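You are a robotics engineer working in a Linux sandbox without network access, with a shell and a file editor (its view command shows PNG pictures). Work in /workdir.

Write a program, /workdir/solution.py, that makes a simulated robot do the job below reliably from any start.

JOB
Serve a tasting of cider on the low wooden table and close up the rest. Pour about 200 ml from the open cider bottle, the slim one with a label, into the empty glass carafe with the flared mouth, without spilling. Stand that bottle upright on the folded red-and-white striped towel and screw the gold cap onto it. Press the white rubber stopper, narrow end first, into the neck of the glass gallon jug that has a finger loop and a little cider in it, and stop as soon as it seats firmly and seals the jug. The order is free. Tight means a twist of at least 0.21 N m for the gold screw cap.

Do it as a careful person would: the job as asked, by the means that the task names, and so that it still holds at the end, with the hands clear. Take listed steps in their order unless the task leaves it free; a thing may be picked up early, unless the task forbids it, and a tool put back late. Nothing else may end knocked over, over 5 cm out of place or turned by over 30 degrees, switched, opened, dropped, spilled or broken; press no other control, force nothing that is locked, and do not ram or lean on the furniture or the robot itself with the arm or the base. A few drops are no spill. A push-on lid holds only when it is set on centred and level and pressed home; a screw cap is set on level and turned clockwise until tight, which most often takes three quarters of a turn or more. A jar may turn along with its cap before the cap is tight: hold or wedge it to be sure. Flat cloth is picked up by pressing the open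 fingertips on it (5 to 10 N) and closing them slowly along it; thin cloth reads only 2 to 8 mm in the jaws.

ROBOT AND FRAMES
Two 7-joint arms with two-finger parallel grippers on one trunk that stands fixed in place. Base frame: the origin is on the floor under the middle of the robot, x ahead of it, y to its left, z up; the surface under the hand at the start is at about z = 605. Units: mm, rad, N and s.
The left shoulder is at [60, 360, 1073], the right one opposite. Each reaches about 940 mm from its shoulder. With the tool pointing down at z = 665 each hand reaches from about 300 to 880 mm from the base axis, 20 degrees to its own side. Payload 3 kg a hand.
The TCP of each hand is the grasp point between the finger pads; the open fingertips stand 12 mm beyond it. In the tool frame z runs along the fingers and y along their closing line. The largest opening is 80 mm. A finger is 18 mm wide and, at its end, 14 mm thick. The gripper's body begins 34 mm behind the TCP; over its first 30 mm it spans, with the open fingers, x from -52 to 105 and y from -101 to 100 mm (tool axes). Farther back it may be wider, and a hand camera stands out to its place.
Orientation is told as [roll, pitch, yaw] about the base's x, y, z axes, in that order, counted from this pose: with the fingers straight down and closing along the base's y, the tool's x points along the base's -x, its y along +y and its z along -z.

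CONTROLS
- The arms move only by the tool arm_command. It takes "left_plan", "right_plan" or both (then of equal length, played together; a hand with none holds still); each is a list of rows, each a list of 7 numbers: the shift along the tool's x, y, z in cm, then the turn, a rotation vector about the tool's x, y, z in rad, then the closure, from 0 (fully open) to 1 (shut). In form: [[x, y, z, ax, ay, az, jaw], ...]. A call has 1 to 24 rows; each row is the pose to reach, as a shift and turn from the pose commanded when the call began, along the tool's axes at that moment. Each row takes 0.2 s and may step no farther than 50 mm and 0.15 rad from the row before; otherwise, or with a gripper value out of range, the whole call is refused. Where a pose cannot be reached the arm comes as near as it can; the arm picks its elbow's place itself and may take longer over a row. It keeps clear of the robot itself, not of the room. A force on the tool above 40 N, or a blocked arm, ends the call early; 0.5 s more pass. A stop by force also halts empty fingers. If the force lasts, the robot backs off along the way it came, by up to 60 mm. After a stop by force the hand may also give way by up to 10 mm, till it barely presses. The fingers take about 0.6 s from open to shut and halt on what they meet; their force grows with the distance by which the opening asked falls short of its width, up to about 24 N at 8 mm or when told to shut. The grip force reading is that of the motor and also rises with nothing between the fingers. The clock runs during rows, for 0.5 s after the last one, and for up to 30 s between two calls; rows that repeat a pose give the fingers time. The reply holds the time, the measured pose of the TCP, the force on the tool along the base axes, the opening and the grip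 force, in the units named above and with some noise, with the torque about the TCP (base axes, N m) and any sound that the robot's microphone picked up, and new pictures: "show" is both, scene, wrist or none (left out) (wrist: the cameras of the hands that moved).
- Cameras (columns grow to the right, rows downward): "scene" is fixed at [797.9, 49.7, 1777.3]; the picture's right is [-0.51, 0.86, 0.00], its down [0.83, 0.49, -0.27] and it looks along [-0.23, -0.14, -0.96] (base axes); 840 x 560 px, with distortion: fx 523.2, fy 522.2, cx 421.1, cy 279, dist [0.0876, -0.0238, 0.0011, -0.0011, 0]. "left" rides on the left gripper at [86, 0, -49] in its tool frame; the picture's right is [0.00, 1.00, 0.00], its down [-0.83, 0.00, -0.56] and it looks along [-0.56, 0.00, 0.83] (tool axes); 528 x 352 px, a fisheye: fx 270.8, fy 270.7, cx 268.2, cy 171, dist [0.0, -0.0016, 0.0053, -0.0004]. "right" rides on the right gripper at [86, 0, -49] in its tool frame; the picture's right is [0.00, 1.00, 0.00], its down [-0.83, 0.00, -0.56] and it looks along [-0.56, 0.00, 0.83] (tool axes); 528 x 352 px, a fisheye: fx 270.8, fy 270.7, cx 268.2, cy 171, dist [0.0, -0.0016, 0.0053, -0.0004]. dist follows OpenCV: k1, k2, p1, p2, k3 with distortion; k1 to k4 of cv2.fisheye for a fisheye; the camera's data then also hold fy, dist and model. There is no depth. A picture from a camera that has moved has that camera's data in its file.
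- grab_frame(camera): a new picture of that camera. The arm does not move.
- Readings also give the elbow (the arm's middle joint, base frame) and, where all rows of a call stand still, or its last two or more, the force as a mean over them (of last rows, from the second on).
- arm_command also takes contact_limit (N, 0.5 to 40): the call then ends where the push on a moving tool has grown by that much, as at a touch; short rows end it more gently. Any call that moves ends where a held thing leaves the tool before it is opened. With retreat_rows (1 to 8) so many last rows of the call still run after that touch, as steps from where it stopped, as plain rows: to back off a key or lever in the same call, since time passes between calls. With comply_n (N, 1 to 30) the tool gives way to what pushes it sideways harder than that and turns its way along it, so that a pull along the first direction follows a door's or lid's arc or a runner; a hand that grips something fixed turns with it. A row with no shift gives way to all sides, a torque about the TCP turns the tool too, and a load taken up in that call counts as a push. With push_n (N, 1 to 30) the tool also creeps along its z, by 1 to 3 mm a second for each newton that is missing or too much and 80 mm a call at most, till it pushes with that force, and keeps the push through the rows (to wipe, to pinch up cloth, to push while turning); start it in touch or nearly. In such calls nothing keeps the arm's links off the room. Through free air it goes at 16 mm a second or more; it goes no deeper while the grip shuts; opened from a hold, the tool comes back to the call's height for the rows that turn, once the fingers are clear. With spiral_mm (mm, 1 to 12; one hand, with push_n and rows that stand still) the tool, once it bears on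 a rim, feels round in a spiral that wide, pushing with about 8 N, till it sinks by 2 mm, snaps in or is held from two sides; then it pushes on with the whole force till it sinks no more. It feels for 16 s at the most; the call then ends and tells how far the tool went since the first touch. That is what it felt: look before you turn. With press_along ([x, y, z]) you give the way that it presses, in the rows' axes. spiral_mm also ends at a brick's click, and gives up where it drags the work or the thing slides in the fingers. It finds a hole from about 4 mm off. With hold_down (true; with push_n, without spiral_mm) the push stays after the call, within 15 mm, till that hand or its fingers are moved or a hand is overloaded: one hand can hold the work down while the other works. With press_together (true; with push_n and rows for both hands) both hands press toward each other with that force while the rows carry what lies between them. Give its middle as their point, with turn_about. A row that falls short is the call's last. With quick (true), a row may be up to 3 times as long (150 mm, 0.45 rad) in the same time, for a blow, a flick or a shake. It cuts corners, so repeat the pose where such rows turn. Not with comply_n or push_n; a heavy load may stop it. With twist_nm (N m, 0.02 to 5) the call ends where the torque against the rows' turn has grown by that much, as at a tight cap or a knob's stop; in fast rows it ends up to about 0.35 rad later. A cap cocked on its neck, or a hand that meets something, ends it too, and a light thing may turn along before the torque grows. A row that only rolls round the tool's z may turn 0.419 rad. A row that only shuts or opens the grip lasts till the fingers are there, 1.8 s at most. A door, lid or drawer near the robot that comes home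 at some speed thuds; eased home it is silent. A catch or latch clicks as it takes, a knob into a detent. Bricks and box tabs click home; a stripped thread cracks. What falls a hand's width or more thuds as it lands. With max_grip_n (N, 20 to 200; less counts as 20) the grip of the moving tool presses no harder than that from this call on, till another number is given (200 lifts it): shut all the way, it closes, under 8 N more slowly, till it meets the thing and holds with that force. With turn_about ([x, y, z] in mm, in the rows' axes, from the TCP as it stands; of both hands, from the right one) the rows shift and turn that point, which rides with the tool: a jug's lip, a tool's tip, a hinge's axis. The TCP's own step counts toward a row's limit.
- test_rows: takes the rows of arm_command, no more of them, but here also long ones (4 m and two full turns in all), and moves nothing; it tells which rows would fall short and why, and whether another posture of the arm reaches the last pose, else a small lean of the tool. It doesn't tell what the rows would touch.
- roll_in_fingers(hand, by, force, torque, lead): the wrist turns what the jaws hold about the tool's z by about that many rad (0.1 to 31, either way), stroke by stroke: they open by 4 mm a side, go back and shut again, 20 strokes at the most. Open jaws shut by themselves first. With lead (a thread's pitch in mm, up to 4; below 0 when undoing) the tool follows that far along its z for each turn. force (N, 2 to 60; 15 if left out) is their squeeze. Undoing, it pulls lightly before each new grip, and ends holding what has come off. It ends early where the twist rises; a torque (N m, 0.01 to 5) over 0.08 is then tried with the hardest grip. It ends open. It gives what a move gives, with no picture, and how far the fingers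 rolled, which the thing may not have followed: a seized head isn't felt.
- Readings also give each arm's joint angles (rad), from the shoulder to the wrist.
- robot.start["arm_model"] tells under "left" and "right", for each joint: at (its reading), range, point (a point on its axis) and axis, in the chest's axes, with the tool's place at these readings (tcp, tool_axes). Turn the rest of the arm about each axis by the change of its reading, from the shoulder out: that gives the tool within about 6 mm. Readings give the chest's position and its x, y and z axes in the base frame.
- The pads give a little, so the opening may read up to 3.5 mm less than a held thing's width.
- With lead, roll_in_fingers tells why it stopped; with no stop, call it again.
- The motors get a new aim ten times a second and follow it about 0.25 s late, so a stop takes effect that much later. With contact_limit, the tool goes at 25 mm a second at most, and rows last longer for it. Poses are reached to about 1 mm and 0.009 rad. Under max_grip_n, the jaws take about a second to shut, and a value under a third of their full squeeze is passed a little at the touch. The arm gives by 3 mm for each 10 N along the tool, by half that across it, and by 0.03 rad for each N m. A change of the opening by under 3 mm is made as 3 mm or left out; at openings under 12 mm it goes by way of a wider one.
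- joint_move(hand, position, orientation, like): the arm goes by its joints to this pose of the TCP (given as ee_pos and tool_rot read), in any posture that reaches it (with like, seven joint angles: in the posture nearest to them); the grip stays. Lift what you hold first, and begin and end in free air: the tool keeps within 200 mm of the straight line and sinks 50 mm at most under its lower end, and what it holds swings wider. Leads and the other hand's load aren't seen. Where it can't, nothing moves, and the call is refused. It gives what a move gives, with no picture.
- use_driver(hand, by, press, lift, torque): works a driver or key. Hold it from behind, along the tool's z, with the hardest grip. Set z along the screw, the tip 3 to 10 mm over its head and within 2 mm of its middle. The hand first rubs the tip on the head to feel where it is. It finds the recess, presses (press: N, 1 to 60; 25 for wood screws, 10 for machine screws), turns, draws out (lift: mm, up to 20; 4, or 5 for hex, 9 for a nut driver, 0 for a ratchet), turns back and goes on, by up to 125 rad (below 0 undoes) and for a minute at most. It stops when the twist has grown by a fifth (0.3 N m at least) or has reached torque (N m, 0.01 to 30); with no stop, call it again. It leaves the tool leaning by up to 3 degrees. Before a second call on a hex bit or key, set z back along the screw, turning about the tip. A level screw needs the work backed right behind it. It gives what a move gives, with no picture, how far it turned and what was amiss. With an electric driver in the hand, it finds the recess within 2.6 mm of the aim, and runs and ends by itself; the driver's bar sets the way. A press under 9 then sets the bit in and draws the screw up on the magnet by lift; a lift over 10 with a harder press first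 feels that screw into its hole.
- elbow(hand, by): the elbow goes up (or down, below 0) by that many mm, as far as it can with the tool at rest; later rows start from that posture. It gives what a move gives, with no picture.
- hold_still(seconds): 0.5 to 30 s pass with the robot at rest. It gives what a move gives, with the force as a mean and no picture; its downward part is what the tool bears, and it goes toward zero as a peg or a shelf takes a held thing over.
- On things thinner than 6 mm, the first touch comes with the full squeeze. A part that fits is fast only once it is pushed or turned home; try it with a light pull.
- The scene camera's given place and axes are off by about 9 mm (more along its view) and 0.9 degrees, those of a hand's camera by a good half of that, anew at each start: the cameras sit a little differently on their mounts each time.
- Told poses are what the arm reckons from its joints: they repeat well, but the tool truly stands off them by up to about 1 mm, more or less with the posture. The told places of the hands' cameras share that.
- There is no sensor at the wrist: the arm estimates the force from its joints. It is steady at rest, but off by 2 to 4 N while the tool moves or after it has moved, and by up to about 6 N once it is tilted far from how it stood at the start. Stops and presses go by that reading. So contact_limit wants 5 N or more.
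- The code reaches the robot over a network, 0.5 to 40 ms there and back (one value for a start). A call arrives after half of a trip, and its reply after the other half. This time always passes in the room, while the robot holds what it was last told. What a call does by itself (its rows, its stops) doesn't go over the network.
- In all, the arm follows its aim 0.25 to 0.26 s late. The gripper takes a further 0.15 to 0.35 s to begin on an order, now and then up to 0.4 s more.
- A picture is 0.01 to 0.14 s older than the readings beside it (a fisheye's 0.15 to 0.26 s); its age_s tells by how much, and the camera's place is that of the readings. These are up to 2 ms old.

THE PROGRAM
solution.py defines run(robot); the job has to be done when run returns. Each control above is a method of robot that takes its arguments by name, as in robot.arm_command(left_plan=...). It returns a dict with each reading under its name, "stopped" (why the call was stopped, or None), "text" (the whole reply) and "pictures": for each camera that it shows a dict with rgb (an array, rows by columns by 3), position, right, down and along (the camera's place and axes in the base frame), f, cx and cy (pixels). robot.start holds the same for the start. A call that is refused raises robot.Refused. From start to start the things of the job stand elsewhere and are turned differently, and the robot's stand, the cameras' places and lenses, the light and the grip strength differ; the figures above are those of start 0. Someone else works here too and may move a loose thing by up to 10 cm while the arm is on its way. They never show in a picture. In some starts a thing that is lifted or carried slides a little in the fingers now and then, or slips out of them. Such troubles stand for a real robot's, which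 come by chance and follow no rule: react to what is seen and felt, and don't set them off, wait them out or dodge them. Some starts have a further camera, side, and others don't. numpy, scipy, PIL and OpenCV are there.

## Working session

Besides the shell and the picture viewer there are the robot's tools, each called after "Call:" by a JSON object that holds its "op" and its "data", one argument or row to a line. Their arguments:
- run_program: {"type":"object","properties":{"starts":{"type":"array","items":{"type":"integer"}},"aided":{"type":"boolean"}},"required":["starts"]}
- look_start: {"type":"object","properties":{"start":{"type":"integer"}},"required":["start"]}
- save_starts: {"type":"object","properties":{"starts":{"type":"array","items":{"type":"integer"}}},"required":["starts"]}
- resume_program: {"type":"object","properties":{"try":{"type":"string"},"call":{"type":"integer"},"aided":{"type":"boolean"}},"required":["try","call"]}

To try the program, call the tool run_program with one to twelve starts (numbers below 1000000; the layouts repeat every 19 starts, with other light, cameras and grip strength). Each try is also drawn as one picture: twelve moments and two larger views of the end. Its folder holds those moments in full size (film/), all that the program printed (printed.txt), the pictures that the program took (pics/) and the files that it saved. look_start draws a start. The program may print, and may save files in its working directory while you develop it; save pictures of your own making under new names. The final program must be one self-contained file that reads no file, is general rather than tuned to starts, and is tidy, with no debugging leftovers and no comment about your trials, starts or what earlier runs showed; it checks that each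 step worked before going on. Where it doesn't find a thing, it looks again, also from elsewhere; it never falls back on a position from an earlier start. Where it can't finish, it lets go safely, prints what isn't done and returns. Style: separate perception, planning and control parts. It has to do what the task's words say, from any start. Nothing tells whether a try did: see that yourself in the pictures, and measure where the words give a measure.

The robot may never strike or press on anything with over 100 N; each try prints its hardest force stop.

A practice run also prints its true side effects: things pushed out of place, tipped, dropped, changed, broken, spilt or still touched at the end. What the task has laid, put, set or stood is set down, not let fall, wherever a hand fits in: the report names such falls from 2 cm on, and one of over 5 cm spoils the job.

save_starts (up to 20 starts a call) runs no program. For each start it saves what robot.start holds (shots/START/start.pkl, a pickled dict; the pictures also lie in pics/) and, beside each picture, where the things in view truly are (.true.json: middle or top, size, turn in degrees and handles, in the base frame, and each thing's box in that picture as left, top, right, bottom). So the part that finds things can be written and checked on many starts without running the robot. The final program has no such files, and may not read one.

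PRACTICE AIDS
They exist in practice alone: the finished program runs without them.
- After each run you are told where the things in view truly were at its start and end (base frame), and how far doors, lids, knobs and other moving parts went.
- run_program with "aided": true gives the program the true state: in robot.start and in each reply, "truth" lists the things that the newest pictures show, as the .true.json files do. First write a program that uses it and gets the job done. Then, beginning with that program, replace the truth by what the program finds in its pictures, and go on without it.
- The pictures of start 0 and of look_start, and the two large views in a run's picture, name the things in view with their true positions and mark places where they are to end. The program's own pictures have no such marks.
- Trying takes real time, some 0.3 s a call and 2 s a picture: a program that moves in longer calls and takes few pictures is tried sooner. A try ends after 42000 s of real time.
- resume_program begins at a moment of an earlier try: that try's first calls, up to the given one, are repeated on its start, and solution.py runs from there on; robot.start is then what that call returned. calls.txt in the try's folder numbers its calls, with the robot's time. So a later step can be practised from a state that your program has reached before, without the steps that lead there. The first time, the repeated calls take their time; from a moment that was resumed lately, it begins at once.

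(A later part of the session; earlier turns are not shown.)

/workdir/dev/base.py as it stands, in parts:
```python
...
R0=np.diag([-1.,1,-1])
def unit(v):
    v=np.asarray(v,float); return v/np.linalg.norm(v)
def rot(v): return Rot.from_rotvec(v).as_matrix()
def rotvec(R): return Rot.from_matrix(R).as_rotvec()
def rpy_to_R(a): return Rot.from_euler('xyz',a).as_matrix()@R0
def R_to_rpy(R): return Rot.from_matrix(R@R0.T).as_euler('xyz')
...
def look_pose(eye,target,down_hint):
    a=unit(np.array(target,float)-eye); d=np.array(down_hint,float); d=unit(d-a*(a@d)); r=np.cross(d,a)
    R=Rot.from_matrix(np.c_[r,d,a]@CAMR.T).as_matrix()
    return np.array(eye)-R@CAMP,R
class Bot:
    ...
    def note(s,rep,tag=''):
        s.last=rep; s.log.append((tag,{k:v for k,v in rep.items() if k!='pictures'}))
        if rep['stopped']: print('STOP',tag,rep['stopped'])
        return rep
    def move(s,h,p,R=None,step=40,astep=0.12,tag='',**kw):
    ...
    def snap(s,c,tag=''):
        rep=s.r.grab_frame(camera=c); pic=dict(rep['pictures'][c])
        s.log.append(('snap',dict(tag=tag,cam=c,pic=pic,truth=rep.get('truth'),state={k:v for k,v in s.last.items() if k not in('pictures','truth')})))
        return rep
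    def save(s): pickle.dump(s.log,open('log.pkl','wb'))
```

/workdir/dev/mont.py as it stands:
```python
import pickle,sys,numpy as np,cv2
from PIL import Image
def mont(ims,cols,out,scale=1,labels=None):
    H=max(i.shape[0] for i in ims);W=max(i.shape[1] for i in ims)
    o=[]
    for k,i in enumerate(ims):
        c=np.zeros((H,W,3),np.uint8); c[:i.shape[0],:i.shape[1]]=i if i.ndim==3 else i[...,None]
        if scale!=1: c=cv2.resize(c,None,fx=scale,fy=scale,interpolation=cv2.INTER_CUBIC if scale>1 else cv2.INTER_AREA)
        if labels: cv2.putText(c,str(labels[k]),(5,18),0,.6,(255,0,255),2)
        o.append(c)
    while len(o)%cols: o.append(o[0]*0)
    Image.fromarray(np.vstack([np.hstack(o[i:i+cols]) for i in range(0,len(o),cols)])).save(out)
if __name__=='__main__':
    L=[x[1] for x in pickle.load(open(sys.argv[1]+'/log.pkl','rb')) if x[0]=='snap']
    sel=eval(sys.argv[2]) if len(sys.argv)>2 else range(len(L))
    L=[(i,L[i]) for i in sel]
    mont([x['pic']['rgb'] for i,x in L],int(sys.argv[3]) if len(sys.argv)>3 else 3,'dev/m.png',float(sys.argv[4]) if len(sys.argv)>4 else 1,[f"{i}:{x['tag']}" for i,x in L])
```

View /workdir/dev/m.png

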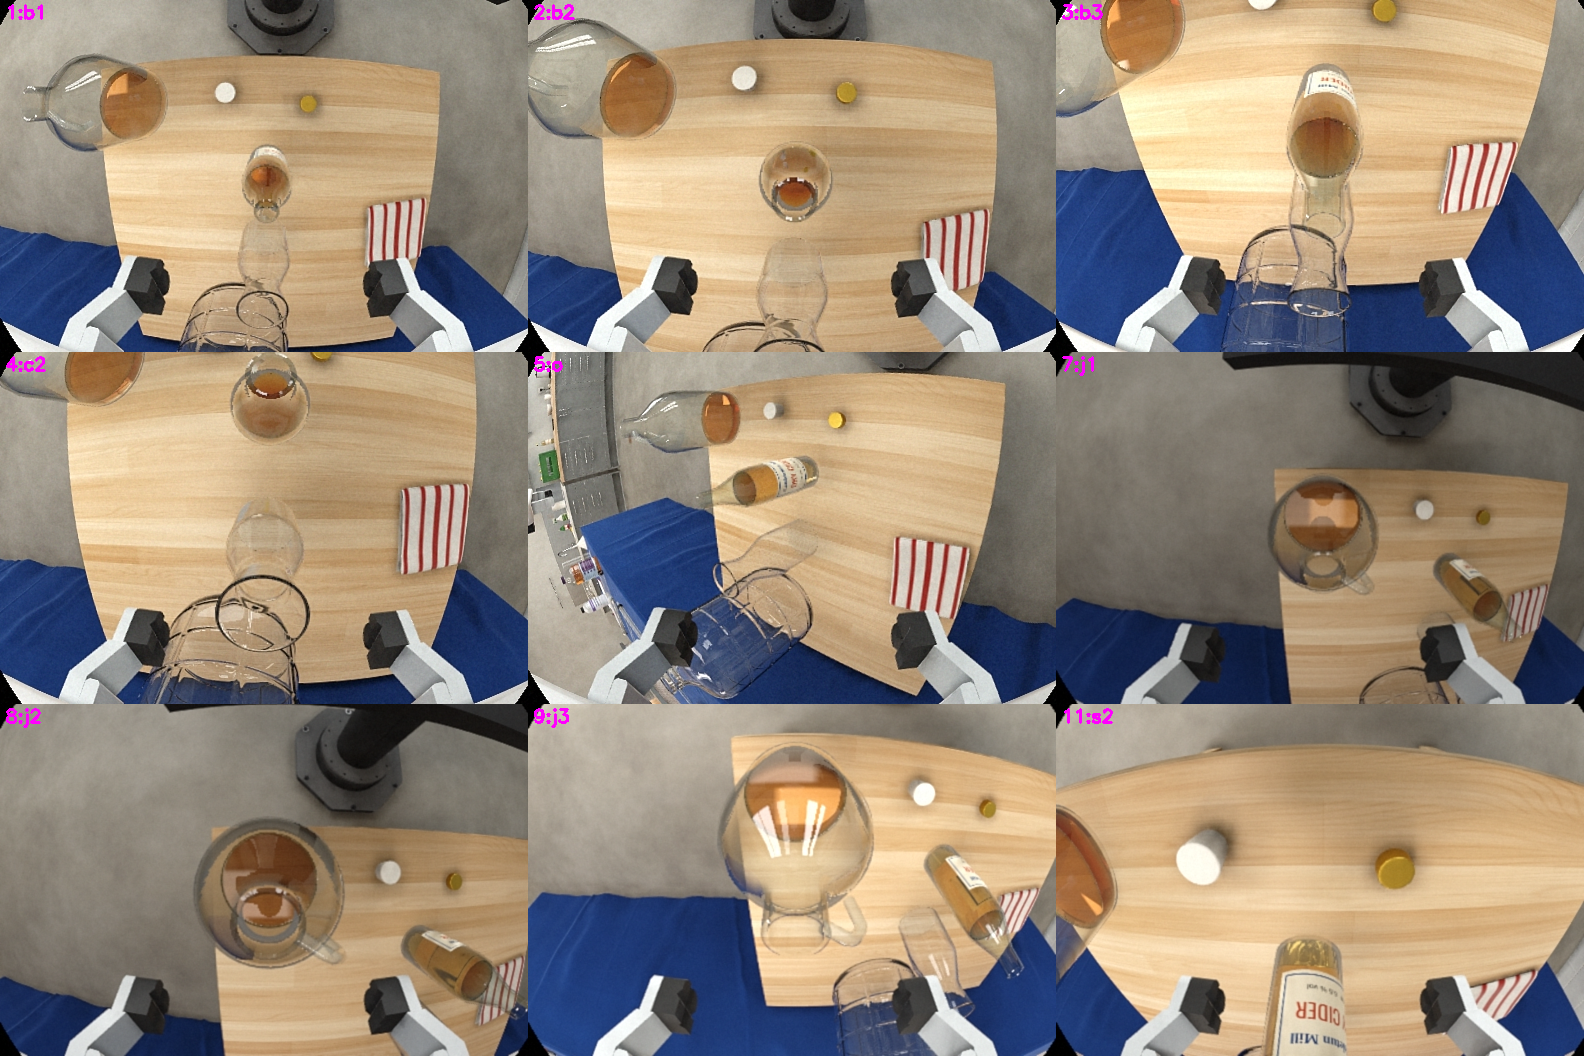

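```bash
cd /workdir && cat > dev/kin.py <<'E'
import numpy as np
from base import *
def skew(v):
    x,y,z=v; return np.array([[0,-z,y],[z,0,-x],[-y,x,0.]])
class Chain:
    def __init__(s,start,h):
        m=start['arm_model'][h]; o=np.array(start['chest position'])
        s.at=np.array(m['at']); s.lim=np.array(m['range']); s.P=np.array(m['point'])+o
        s.A=np.array([unit(a) for a in m['axis']]); s.tcp=np.array(m['tcp'])+o; s.R=Rot.from_matrix(np.array(m['tool_axes']).T).as_matrix()
        s.K=np.array([skew(a) for a in s.A]); s.K2=s.K@s.K
    def fk(s,q):
        q=np.atleast_2d(q); d=q-s.at; n=len(q)
        E=np.eye(3)+np.sin(d)[...,None,None]*s.K+(1-np.cos(d))[...,None,None]*s.K2
        R=np.broadcast_to(np.eye(3),(n,3,3)); p=np.broadcast_to(s.P[0],(n,3)); P=[];A=[]
        nxt=np.vstack([s.P[1:],s.tcp])-s.P
        for j in range(7):
            P.append(p);A.append(R@s.A[j]); R=R@E[:,j]; p=p+R@nxt[j]
        return p,R@s.R,np.stack(P,1),np.stack(A,1)
    def step(s,q,p,R,damp=1e-4,W=None):
        t,Rt,P,A=s.fk(q)
        J=np.concatenate([np.cross(A,t[:,None]-P)/1000,A],2).transpose(0,2,1)
        e=np.c_[(p-t)/1000,Rot.from_matrix(R@Rt.transpose(0,2,1)).as_rotvec()]
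        Jt=J.transpose(0,2,1)
        return (Jt@np.linalg.solve(J@Jt+damp*np.eye(6),e[...,None]))[...,0],e
E
cat > dev/t1.py <<'E'
import sys; sys.path.insert(0,'dev')
from kin import *
np.set_printoptions(precision=3,suppress=True,linewidth=200)
st=pickle.load(open('shots/1/start.pkl','rb'))
L=[x[1] for x in pickle.load(open('runs/002_start1/log.pkl','rb')) if x[0]!='snap']
for h in ('left','right'):
    c=Chain(st,h); prev=st
    for r in L:
        p0,p1=np.array(prev[h+'_ee_pos']),np.array(r[h+'_ee_pos']); Ra,Rb=rpy_to_R(prev[h+'_tool_rot']),rpy_to_R(r[h+'_tool_rot'])
        if np.linalg.norm(p1-p0)>5:
            q=np.array([prev[h+'_joint angles']])
            for k in np.linspace(0,1,30):
                for _ in range(3): q=q+c.step(q,p0+(p1-p0)*k,Ra@rot(k*rotvec(Ra.T@Rb)))[0]
            print(h,np.array(r[h+'_joint angles']),q[0]-r[h+'_joint angles'],c.fk(r[h+'_joint angles'])[0][0]-p1)
        prev=r
for x in pickle.load(open('runs/002_start1/log.pkl','rb')):
    if x[0]=='snap' and x[1]['cam']!='scene':
        h=x[1]['cam'];s=x[1]['state'];pc=x[1]['pic'];R=rpy_to_R(s[h+'_tool_rot'])
        print(h,R.T@(pc['position']-s[h+'_ee_pos']),R.T@pc['along'],R.T@pc['right'])
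E
python3 dev/t1.py
```

```text
left [0.464 0.447 0.225 1.428 0.14  1.58  0.665] [ 0.007 -0.002 -0.009  0.001  0.003 -0.002 -0.002] [-0.096  0.173 -0.162]
left [0.443 0.812 0.206 1.136 0.141 1.627 0.59 ] [-0.    -0.002  0.001  0.001  0.    -0.001  0.001] [-0.02   0.284 -1.154]
left [ 0.574  0.363  0.148  1.901 -0.084  0.873  0.768] [-0.001  0.001  0.001 -0.002 -0.001 -0.     0.   ] [-0.501  0.262 -0.101]
left [0.49  1.11  0.152 0.588 0.033 1.717 0.578] [-0.002 -0.008  0.002  0.014 -0.002 -0.007 -0.001] [ 0.092 -0.135 -0.516]
left [-0.108 -0.058  0.091  2.234  0.656  1.309 -0.374] [ 0.005  0.    -0.004 -0.001 -0.001 -0.001  0.002] [-0.347  0.136 -0.186]
left [-0.152 -0.044  0.073  2.065 -0.03   1.503 -0.072] [-0.008  0.002  0.008 -0.001  0.001 -0.    -0.   ] [-0.433  0.102  0.299]
right [ 0.012 -0.387  0.045  2.421  0.037  1.482  0.038] [ 0.     0.     0.001 -0.001  0.     0.001  0.001] [-0.18  -0.463 -0.262]
right [0.007 0.012 0.045 2.276 0.024 1.379 0.045] [-0.    -0.001  0.001 -0.     0.002 -0.     0.   ] [-0.307 -0.727 -0.601]
right [ 0.021 -0.506  0.058  2.826  0.037  0.801  0.042] [ 0.001  0.002 -0.002 -0.002 -0.001  0.001 -0.   ] [-0.381  0.221  0.098]
right [ 0.281 -0.061  0.375  2.225  0.251  1.272  0.548] [-0.004  0.002  0.005 -0.002  0.     0.002 -0.   ] [ 0.139 -0.512  0.163]
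right [ 0.525  0.487  0.171  2.386 -0.276  0.286  0.946] [ 0.002  0.    -0.001  0.    -0.     0.001 -0.001] [0.273 0.235 0.377]
right [ 0.41  -0.213  0.314  2.22   0.073  1.126  0.686] [ 0.001  0.002 -0.002 -0.002  0.001 -0.     0.001] [-0.637 -0.37  -0.033]
left [ 85.995  -0.172 -47.428] [-0.564  0.001  0.826] [-0.     1.    -0.002]
left [ 85.715  -0.072 -47.577] [-0.563  0.001  0.827] [-0.     1.    -0.001]
left [ 85.839   0.205 -47.548] [-0.563  0.001  0.826] [-0.     1.    -0.001]
left [ 85.45   -0.032 -47.573] [-0.564 -0.     0.826] [-0.001  1.    -0.001]
left [ 85.522  -0.205 -47.263] [-0.562  0.001  0.827] [ 0.001  1.    -0.001]
left [ 85.578   0.169 -47.617] [-0.563  0.     0.827] [-0.     1.    -0.001]
left [ 85.809   0.242 -47.405] [-0.563  0.001  0.826] [-0.     1.    -0.001]
right [ 85.772  -0.317 -47.807] [-0.563  0.     0.826] [-0.     1.    -0.001]
right [ 85.902  -0.596 -47.721] [-0.564 -0.     0.826] [0. 1. 0.]
right [ 86.213  -0.364 -47.647] [-0.564 -0.     0.826] [-0.001  1.    -0.   ]
right [ 86.262  -0.119 -47.638] [-0.563  0.001  0.826] [-0.001  1.    -0.002]
right [ 85.843  -0.357 -47.743] [-0.563  0.001  0.827] [-0.001  1.    -0.002]
```

```bash
cd /workdir && cat > dev/cam.py <<'E'
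import numpy as np, cv2
from base import *
class View:
    def __init__(s,pic,mount=np.zeros(6)):
        s.pic=pic; s.rgb=pic['rgb']; s.f=np.array([pic['f'],pic['fy']]); s.c=np.array([pic['cx'],pic['cy']]); s.k=np.array(pic['dist']); s.fish=pic['model']=='fisheye'
        s.R0=Rot.from_matrix(np.c_[pic['right'],pic['down'],pic['along']]).as_matrix(); s.p0=np.array(pic['position'],float); s.set(mount)
    def set(s,m):
        s.p=s.p0+s.R0@m[:3]; s.R=s.R0@rot(m[3:]); return s
    def project(s,X):
        c=(X-s.p)@s.R; k=s.k
        if s.fish:
            r=np.hypot(c[...,0],c[...,1])+1e-9; t=np.arctan2(r,c[...,2]); t2=t*t
            return c[...,:2]*(t*(1+t2*(k[0]+t2*(k[1]+t2*(k[2]+t2*k[3]))))/r)[...,None]*s.f+s.c
        x=c[...,0]/c[...,2];y=c[...,1]/c[...,2];r2=x*x+y*y;g=1+r2*(k[0]+r2*(k[1]+r2*k[4]))
        return np.stack([x*g+2*k[2]*x*y+k[3]*(r2+2*x*x),y*g+k[2]*(r2+2*y*y)+2*k[3]*x*y],-1)*s.f+s.c
    def ray(s,uv):
        n=(np.asarray(uv,float)-s.c)/s.f; k=s.k
        if s.fish:
            d=np.hypot(n[...,0],n[...,1])+1e-9; t=d
            for _ in range(6): t2=t*t; t=d/(1+t2*(k[0]+t2*(k[1]+t2*(k[2]+t2*k[3]))))
            c=np.concatenate([n*(np.sin(t)/d)[...,None],np.cos(t)[...,None]],-1)
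        else:
            u=cv2.undistortPoints(n.reshape(-1,1,2),np.eye(3),k).reshape(n.shape); c=np.concatenate([u,np.ones(u.shape[:-1]+(1,))],-1); c/=np.linalg.norm(c,axis=-1,keepdims=True)
        return c@s.R.T
    def hit(s,uv,z):
        d=s.ray(uv); return s.p+d*((z-s.p[2])/d[...,2])[...,None]
def sample(img,uv,border=0):
    sh=uv.shape[:-1]; m=uv.reshape(-1,2).astype(np.float32); n=len(m); w=1024
    m=np.concatenate([m,np.zeros((-n%w,2),np.float32)]).reshape(-1,w,2)
    o=cv2.remap(img,m,None,cv2.INTER_LINEAR,borderMode=cv2.BORDER_CONSTANT,borderValue=border)
    return o.reshape((-1,)+img.shape[2:])[:n].reshape(sh+img.shape[2:])
E
cat >> dev/kin.py <<'E'
HAND=[(0,y,z,31) for y in(-72,-36,0,36,72) for z in(-65,-75)]+[(0,y,-48,14) for y in (-85,-55,55,85)]+[(0,0,-125,46),(0,0,-165,46),(0,0,-207,50),(0,0,-240,48),(86,0,-54,24),(55,0,-80,14),(-38,0,-55,20)]+[(0,y,z,11) for y in(-48,48) for z in (2,-14,-30)]
HAND=np.array(HAND,float)
def spheres(c,q,side):
    t,R,P,A=c.fk(q); S,E,W=P[:,1],P[:,3],P[:,5]
    up=A[:,2]*np.sign(((E-S)*A[:,2]).sum(1))[:,None]; fo=A[:,4]*np.sign(((W-E)*A[:,4]).sum(1))[:,None]; lat=A[:,5]*side
    C=[(S+up*d,62) for d in(0,80,160,240)]+[(E+A[:,3]*d,60) for d in(-50,0,50)]+[(W-fo*d,60) for d in(320,260,210)]
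    C+=[(W-fo*150+lat*55,42),(W-fo*100+lat*75,38),(W-fo*50+lat*80,40),(W+lat*72,54),(W+lat*10,56)]
    X=np.concatenate([np.stack([x for x,r in C],1),t[:,None]+HAND[:,:3]@R.transpose(0,2,1)],1)
    return X,np.r_[[r for x,r in C],HAND[:,3]]
E
cat > dev/t2.py <<'E'
import sys; sys.path.insert(0,'dev')
from kin import *; from cam import *; from mont import mont
ims=[]
for s in (1,4,5,12):
    st=pickle.load(open(f'shots/{s}/start.pkl','rb')); v=View(st['pictures']['scene']); im=v.rgb.copy()
    for h,sd in(('left',-1),('right',1)):
        X,r=spheres(Chain(st,h),st[h+'_joint angles'],sd); X=X[0]
        for x,rr in zip(X,r):
            z=(x-v.p)@v.R[:,2]; u=v.project(x)
            if z>100 and abs(u).max()<2000: cv2.circle(im,tuple(int(a) for a in u),int(rr*v.f[0]/z),(255,0,255),1)
    ims.append(im)
mont(ims,2,'dev/m.png')
E
python3 dev/t2.py
```

```text
(no output)
```

View /workdir/dev/m.png

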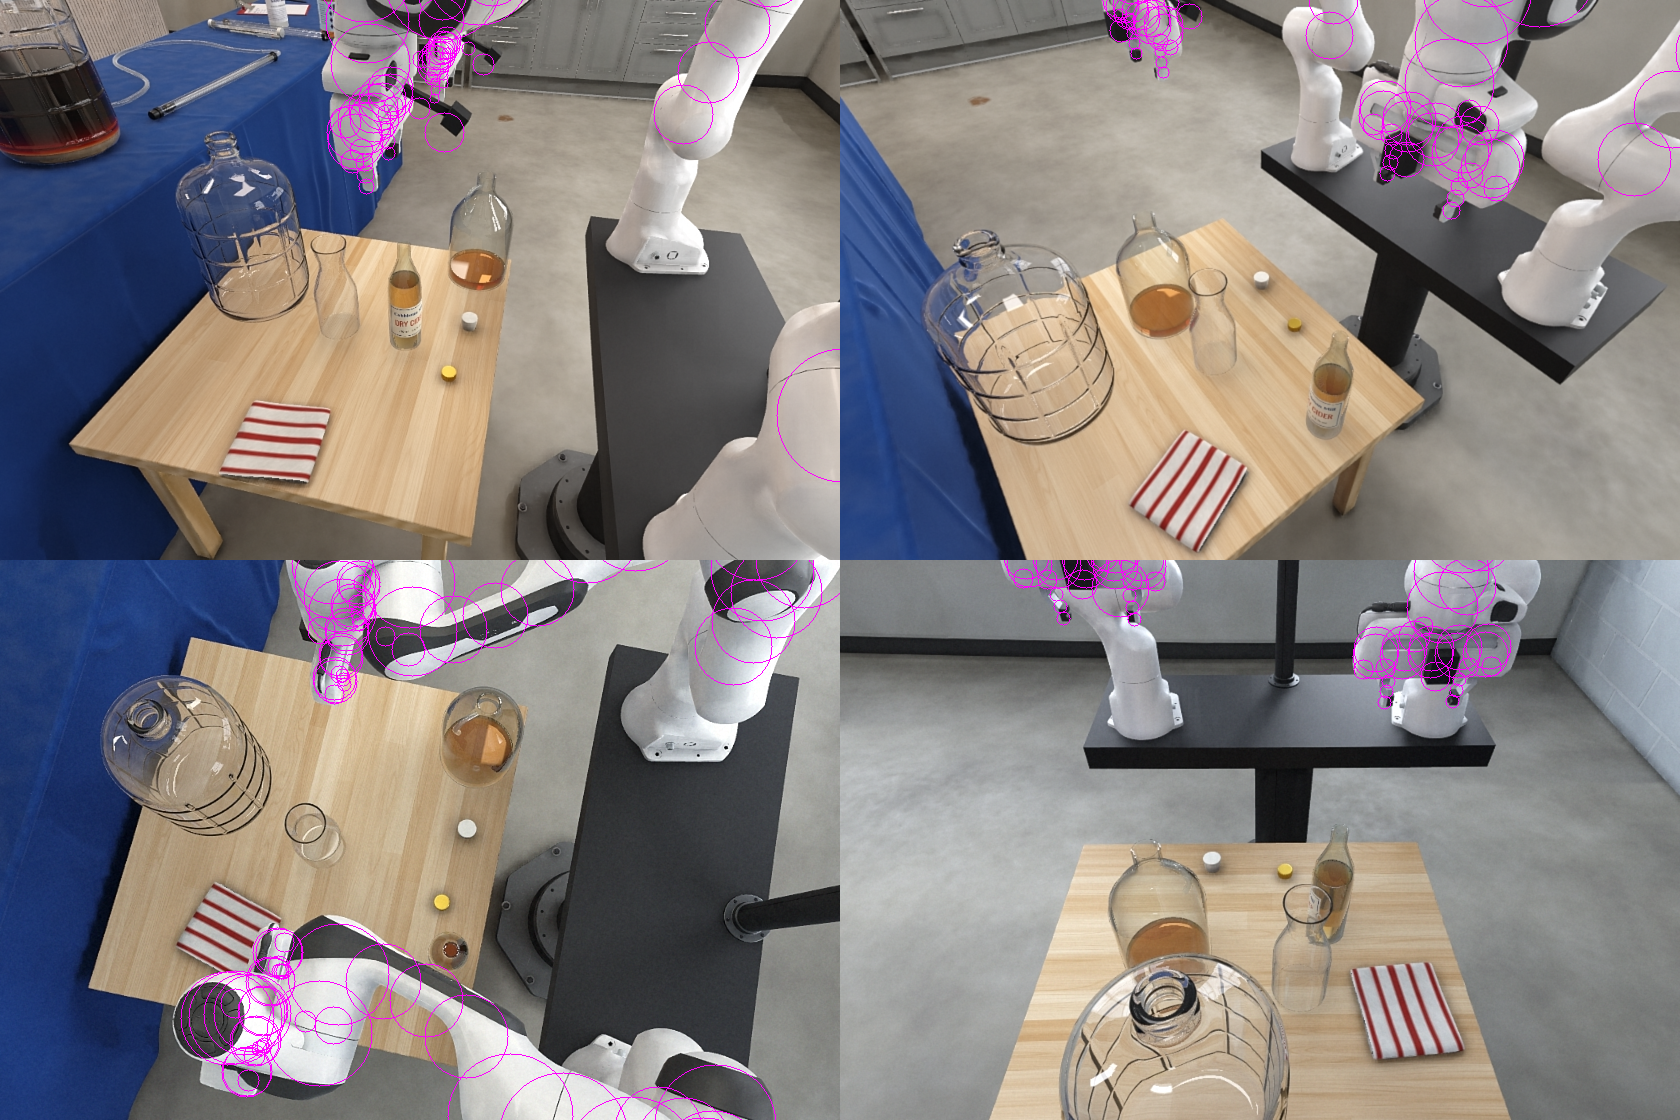

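```bash
cd /workdir && cat > dev/t3.py <<'E'
import sys; sys.path.insert(0,'dev')
from kin import *
np.set_printoptions(precision=2,suppress=True,linewidth=200)
VIEWS=[((560,400,1150),(620,130,605),(0.3,-1,0)),((600,170,1130),(600,40,605),(-0.2,-1,0)),((400,230,1200),(660,60,605),(1,-.3,0)),((470,20,1160),(660,0,605),(1,0,0)),((420,-40,1130),(600,120,605),(.5,1,0))]
PARK=(np.array([400,480,1150.]),R0)
for s in (0,6,10):
  st=pickle.load(open(f'shots/{s}/start.pkl','rb'))
  for h,sg in(('left',1),('right',-1)):
    c=Chain(st,h); q=np.array([st[h+'_joint angles']]); M=np.array([1,sg,1])
    for p,R in [(PARK[0]*M,R0)]+[look_pose(np.array(e)*M*1.,np.array(t)*M,np.array(d)*M) for e,t,d in VIEWS]+[(PARK[0]*M,R0)]:
        p0,Ra,_,_=c.fk(q);p0=p0[0];Ra=Ra[0]
        for k in np.linspace(0,1,30):
            for _ in range(3): dq,e=c.step(q,p0+(p-p0)*k,Ra@rot(k*rotvec(Ra.T@R))); q=q+dq
        X,r=spheres(c,q,-sg)
        if s==0 or h=='left': print(h,p.round(),q[0],np.abs(e).max().round(3),np.minimum(q-c.lim[:,0],c.lim[:,1]-q).min().round(2),(X[0,:,0]+r).max().round(),(X[0,:,2]-r)[5:].min().round())
E
python3 dev/t3.py | head -21
```

```text
left [ 400.  480. 1150.] [-0.04 -0.65 -0.24  2.46 -0.15  1.32 -0.2 ] 0.0 0.58 458.0 1137.0
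left [ 581.  324. 1091.] [ 0.31 -0.04 -0.2   2.05 -0.12  1.22 -1.13] 0.0 0.99 686.0 1076.0
left [ 591.  107. 1055.] [ 0.54  0.18  0.01  1.88 -0.39  1.19 -1.05] 0.0 1.15 685.0 1040.0
left [ 473.  199. 1141.] [ 0.42 -0.28 -0.1   2.17  0.13  1.39 -0.01] 0.0 0.87 563.0 1121.0
left [ 540.   18. 1091.] [0.53 0.24 0.03 1.67 0.17 1.44 0.52] 0.0 1.37 652.0 1076.0
left [ 463.   22. 1067.] [ 0.58 -0.15  0.08  2.31  0.25  0.79  1.59] 0.0 0.49 554.0 1046.0
left [ 400.  480. 1150.] [ 0.34 -0.75 -0.53  2.45 -0.36  1.38  0.01] 0.0 0.59 458.0 1137.0
right [ 400. -480. 1150.] [-0.08 -0.65 -0.21  2.46 -0.13  1.32 -0.22] 0.0 0.58 458.0 1137.0
right [ 581. -324. 1091.] [ 0.26 -0.04 -0.15  2.05 -0.12  1.22 -1.13] 0.0 0.99 686.0 1076.0
right [ 591. -107. 1055.] [ 0.49  0.18  0.06  1.88 -0.39  1.19 -1.04] 0.0 1.15 685.0 1040.0
right [ 473. -199. 1141.] [ 0.37 -0.28 -0.05  2.17  0.14  1.39 -0.02] 0.0 0.87 563.0 1121.0
right [ 540.  -18. 1091.] [0.49 0.24 0.08 1.67 0.16 1.44 0.53] 0.0 1.37 652.0 1076.0
right [ 463.  -22. 1067.] [ 0.53 -0.15  0.13  2.31  0.26  0.79  1.58] 0.0 0.5 554.0 1046.0
right [ 400. -480. 1150.] [ 0.3  -0.73 -0.5   2.45 -0.33  1.37 -0.02] 0.0 0.59 458.0 1137.0
left [ 400.  480. 1150.] [ 0.36 -0.76 -0.54  2.45 -0.37  1.39  0.02] 0.0 0.59 458.0 1137.0
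left [ 581.  324. 1091.] [ 0.88 -0.06 -0.76  2.05 -0.16  1.22 -1.1 ] 0.0 0.99 686.0 1076.0
left [ 591.  107. 1055.] [ 1.07  0.21 -0.56  1.89 -0.27  1.16 -1.12] 0.0 1.15 685.0 1040.0
left [ 473.  199. 1141.] [ 0.97 -0.34 -0.59  2.17 -0.02  1.38  0.13] 0.0 0.86 563.0 1121.0
left [ 540.   18. 1091.] [ 1.04  0.28 -0.54  1.66  0.3   1.47  0.43] 0.0 1.37 652.0 1076.0
left [ 463.   22. 1067.] [ 1.14 -0.17 -0.47  2.32  0.12  0.77  1.68] 0.0 0.4 554.0 1046.0
left [ 400.  480. 1150.] [ 0.76 -0.99 -0.78  2.41 -0.63  1.56  0.28] 0.0 0.62 458.0 1137.0
```

```bash
cd /workdir && cat >> dev/kin.py <<'E'
def solve(c,p,R,n=60,seed=0):
    rng=np.random.default_rng(seed); lo,hi=c.lim[:,0]+.12,c.lim[:,1]-.12
    q=np.clip(np.array([0,.3,0,1.8,0,1.3,-.8])+rng.normal(size=(n,7))*[.6,.5,.6,.4,1.2,.6,1.5],lo,hi)
    for i in range(60):
        dq,e=c.step(q,p,R,1e-2 if i<30 else 1e-4); q=np.clip(q+dq*np.minimum(1,.5/np.abs(dq).max(1))[:,None],lo,hi)
    return q[np.abs(e).max(1)<1e-3]
def clear(c,q,side,obs):
    X,r=spheres(c,q,side); d=X[...,2]-r-605
    for x,y,rad,top in obs:
        a=np.hypot(X[...,0]-x,X[...,1]-y)-rad; b=X[...,2]-top
        d=np.minimum(d,np.hypot(np.maximum(a,0),np.maximum(b,0))+np.minimum(np.maximum(a,b),0)-r)
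    return d.min(1)
E
(cat dev/base.py; grep -v "^from base" dev/kin.py; cat <<'E'
VIEWS=[((560,400,1150),(620,130,605),(0.3,-1,0)),((600,170,1130),(600,40,605),(-0.2,-1,0)),((400,230,1200),(660,60,605),(1,-.3,0)),((470,20,1160),(660,0,605),(1,0,0)),((420,-40,1130),(600,120,605),(.5,1,0))]
def run(robot):
    b=Bot(robot); PARK=np.array([400,480,1150.])
    b.move('right',PARK*[1,-1,1],R0)
    for h,sg in(('left',1),('right',-1)):
        M=np.array([1,sg,1.])
        for i,(e,t,d) in enumerate(VIEWS):
            b.move(h,*look_pose(e*M,t*M,d*M)); robot.hold_still(seconds=0.5); b.snap(h,f'sv{i}')
        b.move(h,PARK*M,R0)
    b.snap('scene','scene')
    T={t['name']:np.array(t['centre']) for t in robot.start['truth']}
    bo=T['dry cider bottle']; ca=T['carafe']; ju=T['gallon jug with bung']
    obs=[(*bo[:2],37,885),(*ca[:2],49,855),(*ju[:2],80,910),(950,-150,200,1120),(-600,0,790,745)]
    def side(h,tg,dist,az,el,tag):
        c=Chain(robot.start,h); sd=-1 if h=='left' else 1
        eye=tg+dist*np.array([np.cos(az)*np.cos(el),np.sin(az)*np.cos(el),np.sin(el)])
        p,R=look_pose(eye,tg,(0,0,-1)); up=np.array([p[0],p[1],max(p[2],1080)])
        Q=solve(c,up,R)
        if not len(Q): print(tag,'no ik'); return
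        q=Q.copy(); cl=np.full(len(Q),1e3)
        for k in np.linspace(0,1,12): cl=np.minimum(cl,clear(c,b.q(h)+(Q-b.q(h))*k,sd,obs))
        for k in np.linspace(0,1,20):
            for _ in range(3): dq,e=c.step(q,up+(p-up)*k,R); q=q+dq
            cl=np.minimum(cl,clear(c,q,sd,obs)); cl[(np.abs(e).max(1)>1e-3)|(np.minimum(q-c.lim[:,0],c.lim[:,1]-q).min(1)<.1)]=-1e3
        i=np.argmax(np.minimum(cl,50)-5*np.linalg.norm(Q-b.q(h),axis=1))
        if cl[i]<25: print(tag,'no clear',cl[i]); return
        q0=b.q(h); t0=b.last['clock']
        try: rep=b.note(robot.joint_move(hand=h,position=up.tolist(),orientation=R_to_rpy(R).tolist(),like=Q[i].tolist()))
        except robot.Refused as e: print(tag,'refused',e); return
        print(tag,'jm',np.round(b.q(h)-Q[i],2),np.abs(Q[i]-q0).max().round(2),round(rep['clock']-t0,1))
        b.move(h,p,R); robot.hold_still(seconds=0.5); b.snap(h,tag); b.move(h,up,R)
    if abs(bo[0]-562)<2 or abs(bo[0]-483)<2:
        for az in (3.1,2.4,1.6):
            side('left',np.r_[bo[:2],800],220,az,.1,'bo'); side('left',np.r_[bo[:2],860],130,az,.2,'bon')
        for az in (3.1,2.6): side('left',np.r_[ca[:2],740],230,az,.15,'ca')
        robot.joint_move(hand='left',position=PARK.tolist(),orientation=[0,0,0],like=[-0.04,-0.65,-0.24,2.46,-0.15,1.32,-0.2])
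        for az in (3.1,3.8,4.6):
            side('right',np.r_[ju[:2],780],280,az,.1,'ju'); side('right',np.r_[ju[:2],880],150,az,.2,'jun')
    b.save()
E
) > solution.py
```

```text
(no output)
```

Call:
{"op": "run_program", "data": {
  "starts": [4,2],
  "aided": true
}}

```text
start 4: the program ran to its end; ended at 45 s after 35 calls; force stops 0; side effects: none; picture: runs/003_start4/film.png
truly, at the start (base frame, mm): dry cider bottle middle [562.0, 260.0, 745.0], turned 91.0 degrees; carafe middle [654.0, -3.0, 730.0], turned -159.0 degrees; folded tea towel middle [842.0, 209.0, 613.0], turned -68.0 degrees; gallon jug with bung middle [685.0, -188.0, 757.0], turned 107.0 degrees
truly, at the end (base frame, mm): dry cider bottle middle [562.0, 260.0, 745.0], turned 91.0 degrees; carafe middle [654.0, -3.0, 730.0], turned -159.0 degrees; folded tea towel middle [842.0, 209.0, 613.0], turned -68.0 degrees; gallon jug with bung middle [685.0, -188.0, 757.0], turned 107.0 degrees
bo no ik
bon no ik
bo no clear 1.5568212357651419
bon no clear 19.825521810282524
bo no clear 1.5568245476511038
bon no clear 19.82552081225198
ca no clear -39.45835518441709
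ca no clear -39.45835603907585
ju no clear -12.453173532461847
jun no clear -8.1562010014637
ju no clear -12.453173400963465
jun no clear -8.156201045210835
ju no clear -12.453144401470922
jun no clear -8.15620233195348

start 2: the program ran to its end; ended at 46 s after 35 calls; force stops 0; side effects: none; picture: runs/003_start2/film.png
truly, at the start (base frame, mm): dry cider bottle middle [483.0, 158.0, 745.0], turned -74.0 degrees; carafe middle [718.0, 41.0, 730.0], turned 93.0 degrees; folded tea towel middle [802.0, 236.0, 613.0], turned 172.0 degrees; gallon jug with bung middle [683.0, -247.0, 757.0], turned 39.0 degrees
truly, at the end (base frame, mm): dry cider bottle middle [483.0, 158.0, 745.0], turned -74.0 degrees; carafe middle [718.0, 41.0, 730.0], turned 93.0 degrees; folded tea towel middle [802.0, 236.0, 613.0], turned 172.0 degrees; gallon jug with bung middle [683.0, -247.0, 757.0], turned 39.0 degrees
bo no ik
bon no ik
bo no ik
bon no ik
bo no clear 1.5568219405934087
bon no clear 19.82552139316921
ca no clear -39.45835498845281
ca no clear -61.99367199870474
ju no ik
jun no clear -8.156200996644685
ju no clear -12.453173342303103
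jun no clear -8.156201109427286
ju no clear -12.453066913629527
jun no clear -8.156202755705905
```

```bash
cd /workdir && sed -i 's/look_pose(eye,tg,(0,0,-1))/look_pose(eye,tg,(0,0,1))/' solution.py
```

```text
(no output)
```

Call:
{"op": "run_program", "data": {
  "starts": [4,2],
  "aided": true
}}

```text
start 4: the program ran to its end; ended at 102 s after 70 calls; force stops 0; side effects: none; picture: runs/004_start4/film.png
truly, at the start (base frame, mm): dry cider bottle middle [562.0, 260.0, 745.0], turned 91.0 degrees; carafe middle [654.0, -3.0, 730.0], turned -159.0 degrees; folded tea towel middle [842.0, 209.0, 613.0], turned -68.0 degrees; gallon jug with bung middle [685.0, -188.0, 757.0], turned 107.0 degrees
truly, at the end (base frame, mm): dry cider bottle middle [562.0, 260.0, 745.0], turned 91.0 degrees; carafe middle [654.0, -3.0, 730.0], turned -159.0 degrees; folded tea towel middle [842.0, 209.0, 613.0], turned -68.0 degrees; gallon jug with bung middle [685.0, -188.0, 757.0], turned 107.0 degrees
bo no clear -1000.0
bon no clear 21.041699262506057
bo jm [-0.02  0.04  0.01  0.01  0.05 -0.04 -0.04] 0.85 2.2
bon no clear 21.041696483266954
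bo jm [ 0.03  0.   -0.03 -0.   -0.    0.    0.  ] 0.91 2.1
bon no clear 21.041699217962396
ca jm [ 0.    0.03  0.    0.01 -0.04 -0.02  0.03] 2.24 3.9
ca jm [ 0.05  0.06 -0.03  0.   -0.03 -0.05 -0.01] 1.33 2.5
ju jm [ 0.02  0.04 -0.01  0.01 -0.06 -0.04  0.04] 1.78 7.5
jun no clear 12.93674195385347
ju jm [ 0.04  0.02 -0.04 -0.   -0.02 -0.02  0.01] 1.33 2.6
jun no clear 12.936969423026653
ju jm [-0. -0.  0.  0.  0. -0. -0.] 0.77 2.1
jun no clear 12.936742036433202

start 2: the program ran to its end; ended at 79 s after 55 calls; force stops 0; side effects: none; picture: runs/004_start2/film.png
truly, at the start (base frame, mm): dry cider bottle middle [483.0, 158.0, 745.0], turned -74.0 degrees; carafe middle [718.0, 41.0, 730.0], turned 93.0 degrees; folded tea towel middle [802.0, 236.0, 613.0], turned 172.0 degrees; gallon jug with bung middle [683.0, -247.0, 757.0], turned 39.0 degrees
truly, at the end (base frame, mm): dry cider bottle middle [483.0, 158.0, 745.0], turned -74.0 degrees; carafe middle [718.0, 41.0, 730.0], turned 93.0 degrees; folded tea towel middle [802.0, 236.0, 613.0], turned 172.0 degrees; gallon jug with bung middle [683.0, -247.0, 757.0], turned 39.0 degrees
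bo no clear -1000.0
bon no clear 21.041698347781818
bo no ik
bon no clear 21.041689178942455
bo jm [-0.01  0.03  0.    0.    0.03 -0.01 -0.03] 1.16 2.8
bon no clear 21.041699706554624
ca no clear -6.0434917838496105
ca no clear -39.07769072353481
ju jm [-0.    0.01  0.   -0.01  0.02 -0.01 -0.02] 1.75 6.7
jun no clear 12.93674163102628
ju jm [ 0.06  0.02 -0.05  0.   -0.01 -0.03  0.  ] 1.25 2.5
jun no clear 12.936762908076275
ju jm [-0.01  0.    0.01 -0.   -0.    0.    0.  ] 0.84 2.4
jun no clear 12.936742038897592
```

```bash
cd /workdir && python3 - <<'E'
import sys,pickle; sys.path.insert(0,'dev')
from mont import mont
L=[x[1] for r in('004_start4','004_start2') for x in pickle.load(open(f'runs/{r}/log.pkl','rb')) if x[0]=='snap' and x[1]['tag'] in('bo','ca','ju')]
mont([x['pic']['rgb'][::-1,::-1] for x in L[:9]],3,'dev/m.png')
L=[x[1] for x in pickle.load(open(f'runs/004_start2/log.pkl','rb')) if x[0]=='snap']
mont([x['pic']['rgb'] for x in L[:9]],3,'dev/m2.png')
E
```

```text
(no output)
```

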